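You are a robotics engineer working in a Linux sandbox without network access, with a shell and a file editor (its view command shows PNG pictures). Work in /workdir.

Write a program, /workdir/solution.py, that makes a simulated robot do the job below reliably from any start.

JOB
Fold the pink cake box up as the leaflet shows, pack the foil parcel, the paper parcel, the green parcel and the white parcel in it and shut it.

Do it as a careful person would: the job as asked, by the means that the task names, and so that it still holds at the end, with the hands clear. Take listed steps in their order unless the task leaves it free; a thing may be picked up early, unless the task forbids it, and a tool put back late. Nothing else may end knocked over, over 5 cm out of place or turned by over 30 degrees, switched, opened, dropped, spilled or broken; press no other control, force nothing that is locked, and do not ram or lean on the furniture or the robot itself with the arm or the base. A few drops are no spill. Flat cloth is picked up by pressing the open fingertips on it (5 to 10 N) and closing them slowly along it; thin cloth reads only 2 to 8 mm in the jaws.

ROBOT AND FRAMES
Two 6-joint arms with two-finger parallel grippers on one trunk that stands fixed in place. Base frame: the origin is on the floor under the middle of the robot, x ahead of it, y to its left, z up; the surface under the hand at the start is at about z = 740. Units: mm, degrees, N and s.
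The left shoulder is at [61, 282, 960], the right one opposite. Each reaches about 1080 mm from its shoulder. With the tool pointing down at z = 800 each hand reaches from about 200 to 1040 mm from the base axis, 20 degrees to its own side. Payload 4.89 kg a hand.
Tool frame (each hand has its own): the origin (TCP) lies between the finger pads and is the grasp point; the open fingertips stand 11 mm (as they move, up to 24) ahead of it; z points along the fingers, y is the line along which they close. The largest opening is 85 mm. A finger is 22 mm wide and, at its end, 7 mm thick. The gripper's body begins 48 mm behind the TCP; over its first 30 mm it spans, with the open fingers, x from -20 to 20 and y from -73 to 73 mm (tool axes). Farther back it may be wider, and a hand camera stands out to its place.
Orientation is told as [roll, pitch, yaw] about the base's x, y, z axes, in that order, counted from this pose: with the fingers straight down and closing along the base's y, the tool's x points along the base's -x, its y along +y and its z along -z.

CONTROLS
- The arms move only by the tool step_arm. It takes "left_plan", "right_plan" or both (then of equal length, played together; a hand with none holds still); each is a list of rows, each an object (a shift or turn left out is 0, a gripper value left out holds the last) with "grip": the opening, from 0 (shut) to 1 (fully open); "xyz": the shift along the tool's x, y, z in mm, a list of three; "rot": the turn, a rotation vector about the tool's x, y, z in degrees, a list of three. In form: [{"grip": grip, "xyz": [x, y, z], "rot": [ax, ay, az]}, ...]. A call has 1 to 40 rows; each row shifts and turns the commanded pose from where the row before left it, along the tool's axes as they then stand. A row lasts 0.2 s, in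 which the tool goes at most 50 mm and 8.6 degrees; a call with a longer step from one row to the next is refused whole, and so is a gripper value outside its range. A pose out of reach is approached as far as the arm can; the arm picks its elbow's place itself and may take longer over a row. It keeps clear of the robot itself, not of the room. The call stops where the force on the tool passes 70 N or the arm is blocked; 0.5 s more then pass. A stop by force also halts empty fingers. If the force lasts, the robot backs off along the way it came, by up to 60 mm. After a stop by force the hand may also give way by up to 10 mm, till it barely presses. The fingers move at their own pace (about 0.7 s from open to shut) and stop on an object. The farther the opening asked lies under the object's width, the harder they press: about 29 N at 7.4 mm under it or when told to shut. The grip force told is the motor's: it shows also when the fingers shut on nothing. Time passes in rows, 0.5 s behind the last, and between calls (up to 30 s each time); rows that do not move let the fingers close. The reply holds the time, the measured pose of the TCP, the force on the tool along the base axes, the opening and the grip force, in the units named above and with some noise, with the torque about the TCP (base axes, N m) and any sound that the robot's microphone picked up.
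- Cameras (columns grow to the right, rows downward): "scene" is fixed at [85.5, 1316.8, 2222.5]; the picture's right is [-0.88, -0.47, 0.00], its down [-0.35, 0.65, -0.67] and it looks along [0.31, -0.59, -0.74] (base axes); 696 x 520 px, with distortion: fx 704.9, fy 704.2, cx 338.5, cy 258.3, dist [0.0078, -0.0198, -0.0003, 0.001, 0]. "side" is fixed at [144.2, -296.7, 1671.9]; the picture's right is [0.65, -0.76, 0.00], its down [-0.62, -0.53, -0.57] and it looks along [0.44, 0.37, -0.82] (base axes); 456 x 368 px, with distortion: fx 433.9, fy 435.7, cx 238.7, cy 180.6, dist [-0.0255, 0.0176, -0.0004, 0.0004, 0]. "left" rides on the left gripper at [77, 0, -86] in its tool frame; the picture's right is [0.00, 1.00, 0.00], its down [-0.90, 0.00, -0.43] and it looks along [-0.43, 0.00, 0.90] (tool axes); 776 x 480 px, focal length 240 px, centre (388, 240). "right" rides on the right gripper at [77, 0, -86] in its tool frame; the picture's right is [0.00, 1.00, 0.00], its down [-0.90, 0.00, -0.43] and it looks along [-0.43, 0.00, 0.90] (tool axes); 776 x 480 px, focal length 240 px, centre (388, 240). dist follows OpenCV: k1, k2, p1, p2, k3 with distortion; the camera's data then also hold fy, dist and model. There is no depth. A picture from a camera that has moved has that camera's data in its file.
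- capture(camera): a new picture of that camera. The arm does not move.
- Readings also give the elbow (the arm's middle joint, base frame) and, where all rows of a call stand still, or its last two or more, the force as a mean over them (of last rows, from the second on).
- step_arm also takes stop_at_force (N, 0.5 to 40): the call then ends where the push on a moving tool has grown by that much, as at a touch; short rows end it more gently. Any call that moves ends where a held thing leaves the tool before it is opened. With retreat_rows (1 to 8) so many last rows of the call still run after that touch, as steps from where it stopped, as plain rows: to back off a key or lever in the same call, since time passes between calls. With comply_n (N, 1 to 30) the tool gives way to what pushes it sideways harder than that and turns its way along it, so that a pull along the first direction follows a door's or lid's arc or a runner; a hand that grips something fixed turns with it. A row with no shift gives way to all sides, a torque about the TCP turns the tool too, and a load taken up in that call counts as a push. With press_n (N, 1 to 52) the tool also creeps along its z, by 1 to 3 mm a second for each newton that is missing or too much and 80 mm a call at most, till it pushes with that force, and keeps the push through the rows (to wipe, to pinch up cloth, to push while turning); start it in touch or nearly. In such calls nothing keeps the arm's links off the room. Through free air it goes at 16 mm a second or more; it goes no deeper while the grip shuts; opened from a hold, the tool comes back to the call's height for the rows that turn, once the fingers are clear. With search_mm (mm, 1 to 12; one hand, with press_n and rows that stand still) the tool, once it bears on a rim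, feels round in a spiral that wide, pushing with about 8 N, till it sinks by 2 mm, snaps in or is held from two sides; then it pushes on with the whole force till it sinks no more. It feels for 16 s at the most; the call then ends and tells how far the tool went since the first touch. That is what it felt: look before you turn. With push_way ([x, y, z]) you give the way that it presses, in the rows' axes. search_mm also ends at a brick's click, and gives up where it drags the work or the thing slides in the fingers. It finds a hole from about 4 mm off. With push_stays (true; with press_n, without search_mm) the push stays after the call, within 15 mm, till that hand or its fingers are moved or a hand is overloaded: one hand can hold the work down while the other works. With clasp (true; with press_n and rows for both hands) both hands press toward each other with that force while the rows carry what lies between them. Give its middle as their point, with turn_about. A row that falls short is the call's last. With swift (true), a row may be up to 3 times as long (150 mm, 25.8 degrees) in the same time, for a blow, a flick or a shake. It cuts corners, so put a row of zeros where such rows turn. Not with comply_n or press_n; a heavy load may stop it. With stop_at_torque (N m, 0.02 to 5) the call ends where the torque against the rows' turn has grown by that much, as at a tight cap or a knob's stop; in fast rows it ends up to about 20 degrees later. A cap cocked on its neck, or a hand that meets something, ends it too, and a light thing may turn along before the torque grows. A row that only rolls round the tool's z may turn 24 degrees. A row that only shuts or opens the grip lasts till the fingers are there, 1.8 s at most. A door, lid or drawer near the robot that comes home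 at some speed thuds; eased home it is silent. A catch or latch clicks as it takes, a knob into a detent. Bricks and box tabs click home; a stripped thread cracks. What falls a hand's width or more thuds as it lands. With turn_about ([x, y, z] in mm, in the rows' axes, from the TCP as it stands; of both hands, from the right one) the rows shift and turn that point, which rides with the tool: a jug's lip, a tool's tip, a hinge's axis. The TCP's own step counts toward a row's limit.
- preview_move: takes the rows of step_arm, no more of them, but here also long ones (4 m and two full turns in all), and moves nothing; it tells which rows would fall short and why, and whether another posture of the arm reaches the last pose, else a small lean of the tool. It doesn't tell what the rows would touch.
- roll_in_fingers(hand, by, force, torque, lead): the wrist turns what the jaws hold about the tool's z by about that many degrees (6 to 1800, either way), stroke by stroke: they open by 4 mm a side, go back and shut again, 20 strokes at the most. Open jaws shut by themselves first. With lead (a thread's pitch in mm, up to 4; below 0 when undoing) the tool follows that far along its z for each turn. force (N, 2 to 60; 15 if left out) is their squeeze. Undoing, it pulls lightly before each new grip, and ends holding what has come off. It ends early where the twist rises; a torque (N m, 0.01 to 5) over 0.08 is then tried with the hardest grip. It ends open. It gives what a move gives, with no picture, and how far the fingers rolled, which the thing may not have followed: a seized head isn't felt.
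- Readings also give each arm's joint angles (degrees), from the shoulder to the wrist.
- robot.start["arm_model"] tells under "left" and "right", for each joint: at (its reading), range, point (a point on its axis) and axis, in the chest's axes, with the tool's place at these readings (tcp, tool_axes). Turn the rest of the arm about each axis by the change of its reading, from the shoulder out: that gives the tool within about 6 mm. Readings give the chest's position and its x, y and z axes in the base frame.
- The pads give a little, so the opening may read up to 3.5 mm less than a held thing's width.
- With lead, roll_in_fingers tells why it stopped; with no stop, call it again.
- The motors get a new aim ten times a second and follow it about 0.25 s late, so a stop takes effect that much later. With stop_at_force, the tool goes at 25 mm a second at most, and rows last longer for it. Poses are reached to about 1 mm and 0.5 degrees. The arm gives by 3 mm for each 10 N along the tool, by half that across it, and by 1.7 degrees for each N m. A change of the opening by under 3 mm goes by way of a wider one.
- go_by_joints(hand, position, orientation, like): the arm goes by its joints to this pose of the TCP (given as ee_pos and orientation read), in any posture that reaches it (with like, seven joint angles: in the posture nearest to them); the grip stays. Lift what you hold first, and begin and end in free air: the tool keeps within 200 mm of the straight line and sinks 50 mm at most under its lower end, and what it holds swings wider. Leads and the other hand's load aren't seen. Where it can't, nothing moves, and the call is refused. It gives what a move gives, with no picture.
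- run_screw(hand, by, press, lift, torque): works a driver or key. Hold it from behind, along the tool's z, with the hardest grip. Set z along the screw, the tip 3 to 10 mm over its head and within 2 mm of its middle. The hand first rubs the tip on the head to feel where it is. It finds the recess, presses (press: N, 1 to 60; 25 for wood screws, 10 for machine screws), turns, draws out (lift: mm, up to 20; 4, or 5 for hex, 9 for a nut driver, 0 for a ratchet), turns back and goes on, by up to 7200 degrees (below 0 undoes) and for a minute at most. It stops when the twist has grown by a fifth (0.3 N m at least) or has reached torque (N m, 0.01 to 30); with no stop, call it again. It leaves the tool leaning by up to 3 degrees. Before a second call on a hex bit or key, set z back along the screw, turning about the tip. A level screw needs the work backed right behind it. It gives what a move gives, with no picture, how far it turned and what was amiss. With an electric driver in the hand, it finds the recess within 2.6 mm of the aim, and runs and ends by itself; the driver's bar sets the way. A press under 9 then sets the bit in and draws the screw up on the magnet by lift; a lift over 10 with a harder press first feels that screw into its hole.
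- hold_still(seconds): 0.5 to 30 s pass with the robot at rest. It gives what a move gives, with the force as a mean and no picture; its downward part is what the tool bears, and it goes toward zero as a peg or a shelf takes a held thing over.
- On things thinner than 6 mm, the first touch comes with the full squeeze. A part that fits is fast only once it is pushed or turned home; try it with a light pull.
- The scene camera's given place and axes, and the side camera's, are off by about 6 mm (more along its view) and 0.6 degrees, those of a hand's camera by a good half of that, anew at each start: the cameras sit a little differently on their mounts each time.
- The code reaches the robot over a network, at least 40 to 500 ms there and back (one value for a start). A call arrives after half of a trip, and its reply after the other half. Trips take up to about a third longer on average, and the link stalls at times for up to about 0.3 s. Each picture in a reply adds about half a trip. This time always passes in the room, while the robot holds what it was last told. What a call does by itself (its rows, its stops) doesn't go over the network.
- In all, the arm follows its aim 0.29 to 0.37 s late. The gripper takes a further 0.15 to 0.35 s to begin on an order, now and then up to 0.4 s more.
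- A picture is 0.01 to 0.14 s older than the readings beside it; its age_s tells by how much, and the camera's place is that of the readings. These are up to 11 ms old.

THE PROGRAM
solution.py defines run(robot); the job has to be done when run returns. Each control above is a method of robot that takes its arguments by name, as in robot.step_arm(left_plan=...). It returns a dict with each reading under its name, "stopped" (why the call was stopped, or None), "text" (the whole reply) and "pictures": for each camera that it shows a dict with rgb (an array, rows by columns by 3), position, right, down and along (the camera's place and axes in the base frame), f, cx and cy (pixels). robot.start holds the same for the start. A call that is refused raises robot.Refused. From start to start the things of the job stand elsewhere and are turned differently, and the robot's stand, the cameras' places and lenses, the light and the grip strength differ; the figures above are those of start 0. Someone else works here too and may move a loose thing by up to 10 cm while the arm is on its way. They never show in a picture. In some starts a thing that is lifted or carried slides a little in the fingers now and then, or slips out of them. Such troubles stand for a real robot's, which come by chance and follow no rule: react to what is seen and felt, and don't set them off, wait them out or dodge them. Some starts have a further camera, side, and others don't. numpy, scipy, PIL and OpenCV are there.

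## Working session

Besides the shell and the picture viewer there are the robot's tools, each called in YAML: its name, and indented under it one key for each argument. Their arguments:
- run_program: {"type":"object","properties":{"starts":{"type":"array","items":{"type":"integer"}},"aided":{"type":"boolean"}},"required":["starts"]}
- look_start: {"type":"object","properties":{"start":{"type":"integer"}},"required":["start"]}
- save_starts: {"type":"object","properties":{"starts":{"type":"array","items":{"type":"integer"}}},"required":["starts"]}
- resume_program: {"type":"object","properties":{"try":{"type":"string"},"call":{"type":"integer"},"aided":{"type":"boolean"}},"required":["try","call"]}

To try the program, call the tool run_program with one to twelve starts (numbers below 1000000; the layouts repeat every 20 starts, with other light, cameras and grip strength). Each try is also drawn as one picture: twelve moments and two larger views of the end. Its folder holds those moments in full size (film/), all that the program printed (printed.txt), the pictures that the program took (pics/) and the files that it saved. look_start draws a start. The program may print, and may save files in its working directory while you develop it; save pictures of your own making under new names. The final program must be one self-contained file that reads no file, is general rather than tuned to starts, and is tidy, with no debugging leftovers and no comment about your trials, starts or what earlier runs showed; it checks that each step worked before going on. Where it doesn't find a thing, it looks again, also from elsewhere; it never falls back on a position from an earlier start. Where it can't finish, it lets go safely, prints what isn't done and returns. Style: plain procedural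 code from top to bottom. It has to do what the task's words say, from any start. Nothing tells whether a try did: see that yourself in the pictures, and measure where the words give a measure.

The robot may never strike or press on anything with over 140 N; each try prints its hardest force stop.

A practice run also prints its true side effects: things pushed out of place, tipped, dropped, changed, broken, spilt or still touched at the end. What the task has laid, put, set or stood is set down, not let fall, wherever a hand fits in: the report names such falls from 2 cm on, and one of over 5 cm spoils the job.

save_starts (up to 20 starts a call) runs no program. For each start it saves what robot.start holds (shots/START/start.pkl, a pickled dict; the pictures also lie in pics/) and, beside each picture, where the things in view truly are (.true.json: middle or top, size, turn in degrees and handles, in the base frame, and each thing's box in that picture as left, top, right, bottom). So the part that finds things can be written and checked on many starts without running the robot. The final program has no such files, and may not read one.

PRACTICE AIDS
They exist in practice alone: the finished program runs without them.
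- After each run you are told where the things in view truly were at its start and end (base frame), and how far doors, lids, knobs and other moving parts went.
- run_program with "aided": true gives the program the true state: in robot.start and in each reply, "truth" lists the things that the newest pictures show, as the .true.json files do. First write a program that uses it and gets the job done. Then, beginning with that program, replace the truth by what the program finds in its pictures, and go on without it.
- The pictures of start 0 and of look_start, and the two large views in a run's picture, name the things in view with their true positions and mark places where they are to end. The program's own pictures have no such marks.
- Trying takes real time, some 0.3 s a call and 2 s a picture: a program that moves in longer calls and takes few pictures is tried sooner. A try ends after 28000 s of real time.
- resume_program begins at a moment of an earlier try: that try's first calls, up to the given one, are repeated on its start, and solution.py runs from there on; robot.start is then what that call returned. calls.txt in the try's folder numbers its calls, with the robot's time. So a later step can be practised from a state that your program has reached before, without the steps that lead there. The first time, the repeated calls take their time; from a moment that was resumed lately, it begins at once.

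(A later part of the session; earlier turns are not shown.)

```bash
cd /workdir; ls; cat B; cat L
```

```text
B
L
dev
pics
runs
shots
solution.py
start0
#!/bin/bash
# usage: B FROM 'statements'
cd /workdir; { echo "FROM = $1"; cat dev/lib2.py dev/st.py dev/x.py; echo "def run(robot):"; echo "    begin(robot)"; echo "    try:"; echo -e "        $2"; echo "    except Abort: log('ABORT', S.r['left_joint angles'], S.r['right_joint angles'])"; } > solution.py
#!/bin/bash
for d in $(ls -d /workdir/runs/*/ | tail -${1:-1}); do echo $d; sed -e 's/stopped in row \([0-9]*\) ([a-z ]*): the force on the tool changed by as much as was asked; the commanded pose now lies on the row.s line, as far along as the tool got/TOUCH\1/g' -e 's/  */ /g' -e 's/\[ /[/g' -e 's/the commanded pose is now the measured one//' $d/log.txt | cut -c1-240; done
```

```bash
cd /workdir; cat dev/lib2.py; echo ------; cat dev/st.py; echo -----; cat dev/x.py
```

```text
import numpy as np, cv2, json, pickle
from scipy.spatial.transform import Rotation as Rot
np.set_printoptions(precision=1, suppress=True, linewidth=160)
R0 = np.diag([-1.0, 1.0, -1.0])
LOG = open('log.txt', 'w')
def log(*a): print(*a, file=LOG, flush=True)
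def V(*a): return np.array(a, float)
UP = V(0, 0, 1)
def sin(a): return np.sin(np.radians(a))
def cos(a): return np.cos(np.radians(a))
def rot(axis, deg): return Rot.from_rotvec(np.array(axis, float)/np.linalg.norm(axis)*deg, degrees=True).as_matrix()
def ori2R(o): return Rot.from_euler('xyz', o, degrees=True).as_matrix() @ R0
class S: pass
class Abort(Exception): pass
HAND = {1: 'left', -1: 'right'}
def begin(robot):
    S.robot = robot; S.r = robot.start; S.aim = {}; S.n = FROM; S.T = {}; S.now = {}; S.overloads = 0; S.dirty = set(); S.holder = None
    note(robot.start)
    if 'left_ee_pos' not in S.r: S.r = robot.hold_still(seconds=0.5); S.n += 1
    for h in ('left', 'right'): sync(h)
def note(r):
    if 'truth' in r:
        S.now = {t['name'].replace('pink cake box ', ''): t for t in r['truth']}
        S.T.update(S.now)
def pose(h): return np.array(S.r[h+'_ee_pos'], float), ori2R(S.r[h+'_orientation'])
def sync(h): S.aim[h] = pose(h)
def short(n): return ''.join(w[0] for w in n.split()).upper() if n != 'lid' else 'LID'
def boxtxt():
    b = S.now.get('pink cake box')
    return f" box{b['centre'][0]:.0f},{b['centre'][1]:.0f},{b['centre'][2]:.0f} {b['yaw']+90:.0f} t{b['tilt']}" if b else ''
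def angles(): return ' '.join(f"{short(n)}={t['now']:.0f}" for n, t in sorted(S.now.items()) if 'now' in t) + boxtxt()
WATCH = []; LAST = ['']
def newbox():
    t = boxtxt()
    if t in ('', LAST[0]): return ''
    LAST[0] = t; return t
def watch(): return ' '.join(f"{short(n)}={S.now[n]['now']:.0f}" for n in WATCH if n in S.now) + newbox()
def ang(n): return S.T[n]['now'] if n in S.T else 86
def set_box(c, a):
    S.c = V(c[0], c[1], 740); S.B = rot(UP, a)
PIV = {'front wall': (-66, 0), 'back wall': (66, 0), 'left outer wall': (0, 105.8), 'right outer wall': (0, -105.8)}
def locate(cam='scene'):
    cap(cam)
    if type(S.robot).__name__ == 'Mock' and hasattr(S, 'c'): return
    P = [(PIV[n], S.now[n]['pivot'][:2]) for n in PIV if n in S.now]
    for n, s in (('left', 1), ('right', -1)):
        if n+' wall top' in S.now and abs(S.now[n+' wall top']['pivot'][2]-741) < 2: P.append(((0, s*169.7), S.now[n+' wall top']['pivot'][:2]))
    if 'tuck flap' in S.now and abs(S.now['tuck flap']['pivot'][2]-741) < 2: P.append(((259.6, 0), S.now['tuck flap']['pivot'][:2]))
    if len(P) < 3 and 'pink cake box' in S.now:
        b = S.now['pink cake box']; set_box(b['centre'], b['yaw']+90); return
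    A, Bp = (np.array([complex(*p[i]) for p in P]) for i in (0, 1))
    z = np.sum((Bp-Bp.mean())*np.conj(A-A.mean())); z /= abs(z); c = Bp.mean()-z*A.mean()
    set_box([c.real, c.imag], np.degrees(np.angle(z))); log('   located', S.c[:2], round(np.degrees(np.angle(z)), 1), len(P))
def box_angle(): return np.degrees(np.arctan2(S.B[1, 0], S.B[0, 0]))
def tool(yaw=0, lu=0, lv=0):
    """box-frame orientation: yaw about z, then the hand's body leans toward +u by lu and toward +v by lv"""
    a = np.hypot(lu, lv)
    return (rot([-lv, lu, 0], a) if a else np.eye(3)) @ rot(UP, yaw) @ R0
TIP = 24.0
def reach(w): return np.interp(w, [0, 20, 40, 60, 85], [24, 23.3, 21.3, 17.8, 11])
def W(p, R, g=None, tip=TIP):
    Rw = S.B @ R
    return S.c + S.B @ V(*p) - Rw[:, 2]*tip, Rw, g
def tip_box(h, tip=None):
    p, R = pose(h); return S.B.T @ (p + R[:, 2]*(reach(S.r[h+'_width']) if tip is None else tip) - S.c)
def force_box(h): return S.B.T @ V(*S.r[h+'_wrist_force'])
def dense(h, way, v, w):
    p, R = S.aim[h][:2]; out = []
    for wp in way:
        p1, R1 = wp[0], wp[1]; g = wp[2] if len(wp) > 2 else None
        rv = Rot.from_matrix(R.T @ R1).as_rotvec(degrees=True)
        n = int(max(1, np.ceil(np.linalg.norm(p1-p)/v), np.ceil(np.linalg.norm(rv)/w)))
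        for i in range(1, n+1):
            out.append((p+(p1-p)*i/n, R @ Rot.from_rotvec(rv*i/n, degrees=True).as_matrix(), g))
        p, R = p1, R1
    return out
def move(ways, v=45, w=8, tag='-', **kw):
    for h in ways:
        if h in S.dirty and not kw:
            S.dirty.remove(h); p, R = ways[h][0][:2]
            move({h: ways[h][:1]+[(p+UP*k, R) for k in (0.5, 1, 1.5)]}, v, w); sync(h)
    D = {h: dense(h, way, v, w) for h, way in ways.items()}; ways = list(ways)
    n = max(map(len, D.values()))
    if S.holder and S.holder[0] in D: S.holder = None
    for h in D: D[h] += [D[h][-1]]*(n-len(D[h]))
    for k in range(0, n, 40):
        args = {}
        for h in D:
            p, R = S.aim[h]; rows = []
            for p1, R1, g in D[h][k:k+40]:
                row = {'xyz': (R.T @ (p1-p)).tolist(), 'rot': Rot.from_matrix(R.T @ R1).as_rotvec(degrees=True).tolist()}
                if g is not None: row['grip'] = float(g)
                rows.append(row); p, R = p1, R1
            args[h+'_plan'] = rows; S.aim[h] = (p, R)
        S.r = S.robot.step_arm(**args, **kw); S.n += 1; note(S.r)
        extra = [l for l in S.r['text'].split('\n') if not any(l.startswith(x) for x in ('time', 'left_', 'right_', 'chest', 'left joints', 'right joints'))]
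        extra = [e for e in extra if 'changed by as much' not in e and not e.startswith('stops so far')]
        if tag != '-' or extra: log(S.n, tag, *[f"{h[0]}:{tip_box(h).round().astype(int)} F{force_box(h)}"+(f" w{S.r[h+'_width']}" if 1 < S.r[h+'_width'] < 84 else '') for h in ways], *[e[:200] for e in extra], watch())
        if S.r['stopped'] and 'held thing left' in S.r['text']:
            S.overloads += 0.5; need(S.overloads < 4)
            for h in D: sync(h)
            return move({h: [D[h][-1]] for h in D}, v, w, tag, **kw)
        if S.r['stopped'] and 'passed its limit' in S.r['text'] and S.overloads < 3:
            S.overloads += 1; rest = {}
            for h in ('left', 'right'): sync(h)
            for h in D:
                i = k+int(np.argmin([np.linalg.norm(d[0]-S.aim[h][0]) for d in D[h][k:k+40]])); rest[h] = D[h][i:]
            if S.holder and S.holder[0] not in D: press(*S.holder)
            return move(rest, v, w, tag, **kw)
        if S.r['stopped'] and 'changed by as much' not in S.r['text'] or 'out of reach' in S.r['text']: raise Abort()
        if S.r['stopped'] or 'press_n' in kw or 'comply_n' in kw or any('sound' not in e for e in extra):
            for h in D: sync(h)
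            if 'press_n' in kw: S.dirty |= set(D)
            if S.r['stopped']: return S.r['stopped']
def need(ok):
    if not ok and not type(S.robot).__name__ == 'Mock': cap('left', 'abort_l'); cap('right', 'abort_r'); raise Abort()
def cap(cam, name=None, quiet=False):
    c = S.robot.capture(camera=cam); S.n += 1; note(c)
    if name: cv2.imwrite(f'{name}.jpg', c['pictures'][cam]['rgb'][..., ::-1])
    if 'truth' in c and not quiet: log(S.n, '   cap', cam, angles())
    return c['pictures'][cam]
def wait(t):
    S.r = S.robot.hold_still(seconds=t); S.n += 1; note(S.r)
def raised(h, z):
    p, R = S.aim[h]; return V(p[0], p[1], max(p[2], 740+z)), R
def over(h, goal, z):
    """up to height z, across, and down to goal"""
    return [raised(h, z), (V(*goal[0][:2], 740+z), *goal[1:]), goal]
def hold(h, u, v, R, g=0, z=150, N=20):
    tip = reach(85*g); low = 11*np.sqrt(1-R[2, 2]**2)
    move({h: over(h, W([u, v, low+10], R, g, tip), z)})
    move({h: [W([u, v, low-6], R, g, tip)]}, v=1, stop_at_force=3)
    press(h, N)
def press(h, N):
    move({h: [S.aim[h]]*4}, press_n=N, push_stays=True, push_way=list(S.aim[h][1].T @ -UP), tag='hold'); S.holder = (h, N)
def park(h, z=330):
    s = 1 if h == 'left' else -1
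    move({h: over(h, (V(450, 260+s*330-(0 if s > 0 else 120), 740+z), R0), z)})
------
def pry(h, H, n, L, R, z=150, top=46):
    """friction lift of the flat flap with hinge point H, outward direction n and length L"""
    H = V(*H, 0); n = V(*n, 0); E = H+n*(L+11)
    move({h: over(h, W(E+n*8+UP*8, R, 0), z)})
    move({h: [W(E+n*7-UP*4, R)]}, v=0.5, stop_at_force=2)
    move({h: [W(E-n*8+UP*(tip_box(h)[2]-0.4), R)]}, v=0.4, stop_at_force=4, tag='edge')
    pw = list(S.aim[h][1].T @ S.B @ -n)
    move({h: [S.aim[h]]*3}, press_n=14, push_way=pw)
    p = tip_box(h)
    move({h: [W(p+L*(n*(cos(a)-1)+UP*sin(a)), R) for a in np.linspace(0, top, 35)[1:]]}, v=3, press_n=14, push_way=pw, tag='pried')
def arc(H, n, R, a, r=50):
    """pose in which the shut finger bears on the underside of a flap that stands at angle a"""
    H = V(*H, 0); n = V(*n, 0); off = np.interp(a, [90, 150, 180], [11, 11, 2])
    return W(H+n*(r*cos(a)+off*sin(a))+UP*(2+r*sin(a)+np.interp(a, [20, 90, 150, 180], [-11, 0, 3, 2])), R)
def front_wall():
    WATCH[:] = ['front wall']; v = -55; H = (-66, v); n = (-1, 0)
    hold('left', 45, v, tool(90 if box_angle() < 40 else -90, 32, 0), N=30)
    pry('right', H, n, 63, tool(0), z=100)
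    move({'right': [arc(H, n, tool(0), a) for a in range(70, 111, 10)]}, v=6, tag='up')
    wait(5)
    move({'right': [arc(H, n, tool(0), a) for a in range(90, 49, -10)]+[W([-130, v, 80], tool(0))]}, v=12, tag='ease')
    move({'left': [raised('left', 200), (V(480, 560, 1100), R0)]})
def carry(c, a, fold=False):
    WATCH[:] = ['front wall', 'left front ear']; h = 'right'; v = -40; R = tool(90 if box_angle() < 40 else -90)
    u = -66-45*cos(ang('front wall'))
    move({h: over(h, W([u, v, 30], R, 1), 110)})
    move({h: [W([u, v, 30], R, 0)]*3}, tag='pinch')
    c0 = S.c+S.B@V(u+66+70, 0, 0); a0 = box_angle(); way = []
    set_box(c, a); c1 = S.c+S.B@V(70, 0, 0)
    for k in np.linspace(0, 1, 25):
        ak = a0+k*(a-a0); set_box(c0+k*(c1-c0)-70*V(cos(ak), sin(ak), 0), ak); way.append(W([-66, v, 30], R))
    move({h: way}, v=20, w=6, tag='carried')
    def at(t): return W(V(-66, v, 1)+29*V(sin(t-90), 0, cos(t-90)), rot([0, 1, 0], t-90)@R)
    if fold:
        move({h: [at(t) for t in (100, 110, 120, 130, 140, 149)]}, w=5, tag='over'); wait(20)
        move({h: [at(t) for t in (135, 120, 105, 90)]}, w=5, tag='back')
    else: move({h: [at(85)]})
    move({h: [(*S.aim[h], 0.5)]*3}, tag='open')
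    move({h: [raised(h, 120)]})
def back_wall():
    WATCH[:] = ['back wall', 'lid', 'right lid wing', 'right back ear', 'box']
    move({'right': [W([-60, -200, 130], tool(0), 0), W([150, -230, 130], tool(-90))]})
    hold('left', 212, -15, tool(0, -10, 15), N=30)
    pry('right', (212, -97.5), (0, -1), 57.5, tool(-90), top=46)
    move({'right': [W([212, -195, 40], tool(-90))]}, v=10)
def plough():
    hold('left', -35, 0, tool(0, -15, 20), z=80, N=25)
    WATCH[:] = ['back wall', 'lid', 'right lid wing', 'tuck flap']
    def at(a, r, v, lu, lv): return W(V(66, v, 0)+r*V(cos(a), 0, sin(a))+10*V(sin(a), 0, -cos(a))*min(1, a/20)+UP*max(0, 9.5-a), tool(-90, lu, lv))
    move({'right': [W([212, -185, 40], tool(-90, 0, -38)), at(0, 146, -180, 0, -38)]}, v=10)
    move({'right': [at(1, 146, -140, 0, -38)]}, v=5, stop_at_force=8, tag='in')
    for k in ((0, 146, -125, 0, -50), (3, 146, -110, 0, -50), (8, 146, -98, 0, -52), (18, 148, -96, 3, -53), (30, 150, -96, 10, -53), (45, 150, -96, 20, -52), (60, 150, -96, 30, -48), (75, 150, -96, 35, -45), (90, 145, -92, 35, -42), (92, 60, -60, 30, -20), (100, 52, -50, 25, -15)):
        move({'right': [at(*k)]}, v=6, tag=f'plough{k[0]}')
    f = lambda a: at(a, 52, -50, 25, -15)
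    move({'right': [f(a) for a in range(109, 137, 9)]}, v=12, tag='over')
    move({'right': [f(a) for a in (145, 152)]}, v=8, tag='over')
    move({'right': [f(a) for a in (160, 166)]}, v=8, tag='over')
    wait(20)
    move({'right': [f(a) for a in range(153, 80, -9)]+[W([125, -60, 40], tool(-90, 35, -20))]}, v=12, tag='back')
    move({'right': [W([135, -215, 60], tool(-90, 25, -40)), W([60, -300, 200], tool(-45))]})
    move({'left': [raised('left', 200), (V(480, 560, 1100), R0)]})
def ear(s, e):
    """s: side, e: +1 back, -1 front"""
    h = HAND[s]; wall = ('back' if e > 0 else 'front'); name = f'{h} {wall} ear'; WATCH[:] = [name, wall+' wall']
    phi = 82; up = V(e*cos(phi), 0, sin(phi)); inw = V(-e*sin(phi), 0, cos(phi)); out = V(0, s, 0)
    def at(a, r=46):
        d = out*cos(a)+inw*sin(a); nn = out*sin(a)-inw*cos(a)
        R = tool(-90*s, e*np.interp(a, [-40, 0, 40, 90, 150], [12, 8, 0, -18, -28]), s*np.interp(a, [0, 60, 120, 170], [38, 33, 15, 5]))
        return W(V(e*66, s*103.5, 1)+up*18+d*r+nn*(1+np.hypot(7*nn[0], 11*nn[1])), R, 0)
    a0 = -40 if e > 0 else -20; p = at(a0); p = (p[0]+S.B@V(e*18, s*4, 2), p[1], 0); q = (p[0]+S.B@V(0, s*80, 30), p[1], 0)
    move({h: over(h, q, 110)+[p]})
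    move({h: [at(a) for a in range(a0, 71, 10)]}, v=12, tag='ear70'); need(ang(name) > 50)
    for k in range(3):
        if not move({h: [(at(a)[0]+UP*k*4, at(a)[1]) for a in range(80, 141, 10)]}, v=5, stop_at_force=5, tag='ear140'): break
        move({h: [at(55)]})
    need(ang(name) > 120); wait(15)
    move({h: [at(a) for a in range(130, 39, -10)]}, v=12, tag='back')
    move({h: [(S.aim[h][0]+S.B@V(0, s*50, 70), S.aim[h][1])]})
def ears():
    hold('right', 0, -205, tool(90, 0, -20), g=1, z=120, N=35)
    ear(1, -1); ear(1, 1)
    hold('left', 0, 205, tool(-90, 0, 20), g=1, N=35)
    ear(-1, -1); ear(-1, 1)
def side(s):
    h = HAND[s]; o = HAND[-s]; WATCH[:] = [h+' outer wall', h+' wall top', h+' inner wall', h+' front ear', h+' back ear', 'front wall', 'back wall']
    move({h: over(h, W([-8, s*260, 120], tool(-90*s), 0), 150)})
    hold(o, -8, -s*45, tool(90*s, 0, -s*18), z=150, N=28)
    pry(h, (-8, s*172), (0, s), 65.5, tool(-90*s), z=100)
def ramp(s):
    h = HAND[s]; WATCH[:] = [h+' outer wall', h+' wall top', h+' inner wall', h+' front ear', h+' back ear']
    def at(d, z, lean): return W([-8, s*d, z], tool(-90*s, 0, s*lean))
    move({h: [at(270, 45, 0)]}, v=10)
    move({h: [at(262, 40, 38), at(255, 9.5, 38)]}, v=10)
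    move({h: [at(215, 10, 38)]}, v=5, stop_at_force=8, tag='in')
    move({h: [at(*k) for k in ((200, 11, 47), (185, 12, 47), (170, 15, 47), (152, 25, 47), (135, 40, 40), (122, 48, 30), (117, 50, 25))]}, v=6, tag='ramp')
    need(ang(h+' outer wall') > 80); wait(10)
    move({h: [at(150, 35, 35), at(215, 40, 40), at(260, 90, 40)]}, v=15, tag='ease')
def roll(s):
    h = HAND[s]; WATCH[:] = [h+' outer wall', h+' wall top', h+' inner wall', h+' front ear', h+' back ear', 'front wall', 'back wall']
    def at(t, d=0, z=0, r=50, slack=0):
        """t: how far the inner wall has turned; d, z: shift of the whole; slack: the inner finger alone stands farther out"""
        lean = (180-t)/2; w = 2*r*sin(lean)+7*cos(lean)-slack
        p = V(0, s*(103.3+d+slack/2*cos(lean)), 64+z-slack/2*sin(lean)*0)+(r*cos(lean)-3.5*sin(lean))*V(0, -s*sin(lean), -cos(lean))
        return W(p, tool(0, 0, s*lean), min(w/85, 1), reach(w))
    move({h: [at(90, 160, 50), at(90, 150, 25)]})
    move({h: [at(*k) for k in ((90, 95, 28), (90, 55, 42), (90, 28, 38), (90, 10, 24), (90, 3, 12), (90, 7, 4, 50, 3))]}, v=8, tag='straddle')
    way = [at(t, np.interp(t, [100, 130, 170], [6, 4, 0]), np.interp(t, [140, 180], [0, 6]), 50, np.interp(t, [100, 160], [5, 0])) for t in range(100, 171, 10)]
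    move({h: way[:4]}, v=3, w=2.5, tag='roll130'); move({h: way[4:]}, v=3, w=2.5, tag='roll170')
    move({h: [W([0, s*103.3, 26], tool(0, -38, 0), 0.13)]}, v=5, w=4, tag='lean')
    move({h: [(*S.aim[h], 0.06)]*3}, tag='light')
    o = HAND[-s]; R = tool(45*s, 8, -s*25)
    move({o: [raised(o, 110), W([36, s*70, 125], R, 0), W([36, s*101, 80], R)]}, v=20)
    move({o: [W([36, s*101, 55], R)]}, v=1, stop_at_force=3, tag='touch')
    move({o: [S.aim[o]]*8}, press_n=32, push_way=list(S.aim[o][1].T @ -UP), tag='press')
    move({o: [W([36, s*70, 125], R, 0), W([0, -s*150, 200], R)]})
    move({h: [(*S.aim[h], 0.3)]*3+[raised(h, 150)]}, tag='clear')
-----
def test(s=-1):
    h = HAND[s]; o = HAND[-s]; set_box((530, 284), 2); WATCH[:] = [h+' outer wall', h+' wall top', h+' inner wall', 'front wall']
    move({h: [(*S.aim[h], 0.13)]*3}, tag='loosen')
    move({h: [W([0, s*103.3, 26], tool(0, -38, 0), 0.13)]}, v=5, w=4, tag='lean')
    move({h: [(*S.aim[h], 0.06)]*3}, tag='light')
    move({o: [raised(o, 130)]}); R = tool(45*s, 8, -s*25)
    move({o: [W([36, s*70, 125], R, 0), W([36, s*101, 84], R)]}, v=20, tag='over')
    move({o: [W([36, s*101, 55], R)]}, v=1, stop_at_force=3, tag='touch')
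    for N in (15, 25, 35, 48):
        move({o: [S.aim[o]]*5}, press_n=N, push_way=list(S.aim[o][1].T @ -UP), tag=f'p{N}')
    move({o: [W([36, s*70, 125], R, 0), W([0, -s*100, 200], R)]}, tag='off')
    move({h: [(*S.aim[h], 0.3)]*3}, tag='open')
    move({h: [raised(h, 150)]}, tag='clear'); cap('right', 'a')
```

```bash
cd /workdir; ls runs | tail -8; ls runs/032_start18 runs/032_start18/film runs/032_start18/pics | head -60; ls pics dev; nproc; free -g; cat dev/mock.py; cat dev/pk.py
```

```text
025_start18
026_start18
027_start18
028_start18
029_start18
030_start18
031_start18
032_start18
runs/032_start18:
calls.txt
film
film.png
log.txt
pics
printed.txt
solution.py

runs/032_start18/film:
00_221s.png
01_235s.png
02_258s.png
03_288s.png
04_327s.png
05_361s.png
06_385s.png
07_433s.png
08_468s.png
09_526s.png
10_554s.png
11_574s.png

runs/032_start18/pics:
092_scene.json
092_scene.png
131_scene.json
131_scene.png
170_scene.json
170_scene.png
205_scene.json
205_scene.png
dev:
e1.py
e2.py
e3.py
e4.py
e5.py
e6.py
e7.py
kin.py
layouts.py
lib0.py
lib1.py
lib2.py
mock.py
pk.py
st.py
topdown.py
x.py

pics:
layouts.png
leaf.png
m_left0.png
m_left1.png
m_right0.png
m_right1.png
m_scene0.png
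m_scene1.png
t.png
t2.png
top.png
2
               total        used        free      shared  buff/cache   available
Mem:               3           0           3           0           0           3
Swap:              0           0           0
import sys, pickle, json, glob, os, numpy as np, runpy
from scipy.spatial.transform import Rotation as Rot
sys.path.insert(0,'/workdir/dev'); import kin
R0=np.diag([-1.,1,-1])
LEAF={0:(790,408,817,800),1:(765,387,670,790),2:(726,380,716,758),3:(744,457,712,800),4:(765,398,817,793),5:(800,300,705,705),6:(870,380,824,800),7:(772,390,670,790),8:(678,310,800,723),9:(782,268,635,670),10:(688,460,688,800),11:(850,398,800,800),12:(782,380,860,800),13:(726,300,691,723),14:(667,440,597,800),15:(688,408,618,800),16:(755,373,726,800),17:(688,352,670,716),18:(712,387,625,772),19:(810,345,842,772)}
def leafd(p,start):
    l=np.array(LEAF[start],float); e=l[2:]-l[:2]; e/=np.linalg.norm(e); d=p[:2]-l[:2]; a=d@e; b=d@[e[1],-e[0]]; z=p[2]-740
    return np.hypot(max(-a,0),max((0.5*z-b)*0.894,z-265,0)) if (a<0 or 0.5*z>b or z>265) else -1
class Mock:
    class Refused(Exception): pass
    def __init__(s,start):
        s.no=start; s.start=pickle.load(open(f'/workdir/shots/{start}/start.pkl','rb')); T={}
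        for f in glob.glob(f'/workdir/shots/{start}/pics/*.true.json'):
            for t in json.load(open(f))['things']: T[t['name']]=t
        b=T['pink cake box']; a=np.radians(b['yaw']+90); c=np.array(b['centre'])
        if os.environ.get('BOX'): x,y,a=map(float,os.environ['BOX'].split(',')); c=np.array([x,y,741]); a=np.radians(a)
        Bm=np.array([[np.cos(a),-np.sin(a),0],[np.sin(a),np.cos(a),0],[0,0,1]])
        PIV={'front wall':(-66,0),'back wall':(66,0),'left outer wall':(0,105.8),'right outer wall':(0,-105.8)}
        for n in ['front wall','back wall','lid','tuck flap']+[a+b for a in('left ','right ') for b in('front ear','back ear','outer wall','inner wall','wall top','lid wing')]:
            T['pink cake box '+n]=dict(name='pink cake box '+n,now=0 if n=='lid' else 80,pivot=list(c+Bm@[*PIV.get(n,(0,0)),0]),centre=list(c))
        s.start['truth']=list(T.values()); s.r={k:v for k,v in s.start.items() if k not in('pictures','arm_model')}; s.n=0
        s.P={h:(np.array(s.r[h+'_ee_pos']),Rot.from_euler('xyz',s.r[h+'_orientation'],degrees=True).as_matrix()@R0) for h in('left','right')}
        s.q={h:np.array(s.r[h+'_joint angles'])[kin.IDX] for h in s.P}
    def out(s):
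        s.n+=1
        for h,(p,R) in s.P.items():
            s.r[h+'_ee_pos']=list(p); s.r[h+'_orientation']=list(Rot.from_matrix(R@R0).as_euler('xyz',degrees=True)); s.r[h+'_joint angles']=list(np.insert(s.q[h],2,0))
        return dict(s.r,text='time: 0',stopped=None,pictures={})
    def step_arm(s,left_plan=None,right_plan=None,**kw):
        plans={h:p for h,p in(('left',left_plan),('right',right_plan)) if p}; n=len(list(plans.values())[0]); assert n<=40; W={}
        def warn(k,v,*m):
            if k not in W or v<W[k][0]: W[k]=(round(float(v)),*m)
        for i in range(n):
            for h,pl in plans.items():
                row=pl[i]; p,R=s.P[h]; d=np.array(row.get('xyz',[0,0,0.])); w=np.array(row.get('rot',[0,0,0.]))
                assert np.linalg.norm(d)<=50 and (np.linalg.norm(w)<=8.6 or np.linalg.norm(w[:2])<1e-3),(d,w)
                if kw.get('stop_at_force',9)<4.5 and i>n*0.45: continue
                s.P[h]=(p+R@d,R@Rot.from_rotvec(w,degrees=True).as_matrix())
                if 'grip' in row: assert 0<=row['grip']<=1; s.r[h+'_width']=85*row['grip']
                s.q[h],e,m=kin.ik(h,*s.P[h],s.q[h])
                if e>1: warn(h+' reach',-e)
                if m.min()<4: warn(h+' joint',m.min(),int(m.argmin()))
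                if abs(np.sin(np.radians(s.q[h][4])))<0.25: warn(h+' wrist-sing',s.q[h][4])
            if i%2==0 or i==n-1 or n<12:
                C={h:kin.capsules(h,s.q[h],s.r[h+'_width']) for h in s.P}
                g=kin.gap(C['left'],C['right'])
                if g[0]<28: warn("gap",*g)
                for h in plans:
                    g=kin.selfgap(C[h])
                    if g[0]<15: warn(h+' self',*g)
                    g=min((leafd(p,s.no)-c[2],k) for k,c in C[h].items() for p in np.linspace(c[0],c[1],5))
                    if g[0]<15: warn(h+' leaflet',*g)
                    g=kin.low(C[h])
                    if g[0]<5: warn(h+' low',*g)
        if W: print('call',s.n+1,W)
        return s.out()
    def hold_still(s,seconds): return s.out()
    def capture(s,camera): s.n+=1; return dict(pictures={camera:s.start['pictures'][camera]},truth=s.start['truth'])
    mock=True
if __name__=='__main__':
    os.makedirs('/tmp/mock',exist_ok=True); os.chdir('/tmp/mock')
    runpy.run_path('/workdir/solution.py')['run'](Mock(int(sys.argv[1]))); print('mock ok')
import sys,os; sys.path.insert(0,'/workdir/dev'); import kin
os.makedirs('/tmp/mock',exist_ok=True); os.chdir('/tmp/mock'); FROM=0
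exec(open('/workdir/dev/lib2.py').read())
LAY={0:(616,230,-9),1:(466,247,55),2:(435,213,-25),3:(491,273,7),4:(575,193,-23),5:(451,199,-1),6:(550,264,16),7:(567,245,99),8:(494,174,2),9:(479,164,-30),10:(551,243,125),11:(482,299,-13),12:(512,260,-31),13:(422,107,-34),14:(470,261,-18),15:(450,220,-21),16:(555,188,102),17:(409,170,-16),18:(545,197,90),19:(557,260,-26)}
def C(h,p,R,w=0,q=None,world=False):
    if not world: p,R,_=W(p,R,None,reach(w))
    n=2
    if q is None: q=kin.q0(h); n=5
    p0,Rz,_,_=kin.fk(h,q); rv=Rot.from_matrix(Rz.T@R).as_rotvec()
    for t in np.linspace(0,1,n)[1:]: q,e,m=kin.ik(h,p0+(p-p0)*t,Rz@Rot.from_rotvec(rv*t).as_matrix(),q)
    c=kin.capsules(h,q,w)
    return c,min((round(m.min()*5),'j%d'%m.argmin()+h[0]),(99 if e<1 else -round(e),'reach'+h[0]),(round(kin.selfgap(c)[0])+10,'self'+h[0])),q
def G(a,b): g=kin.gap(a,b); return round(g[0]),g[1]+'/'+g[2]
```

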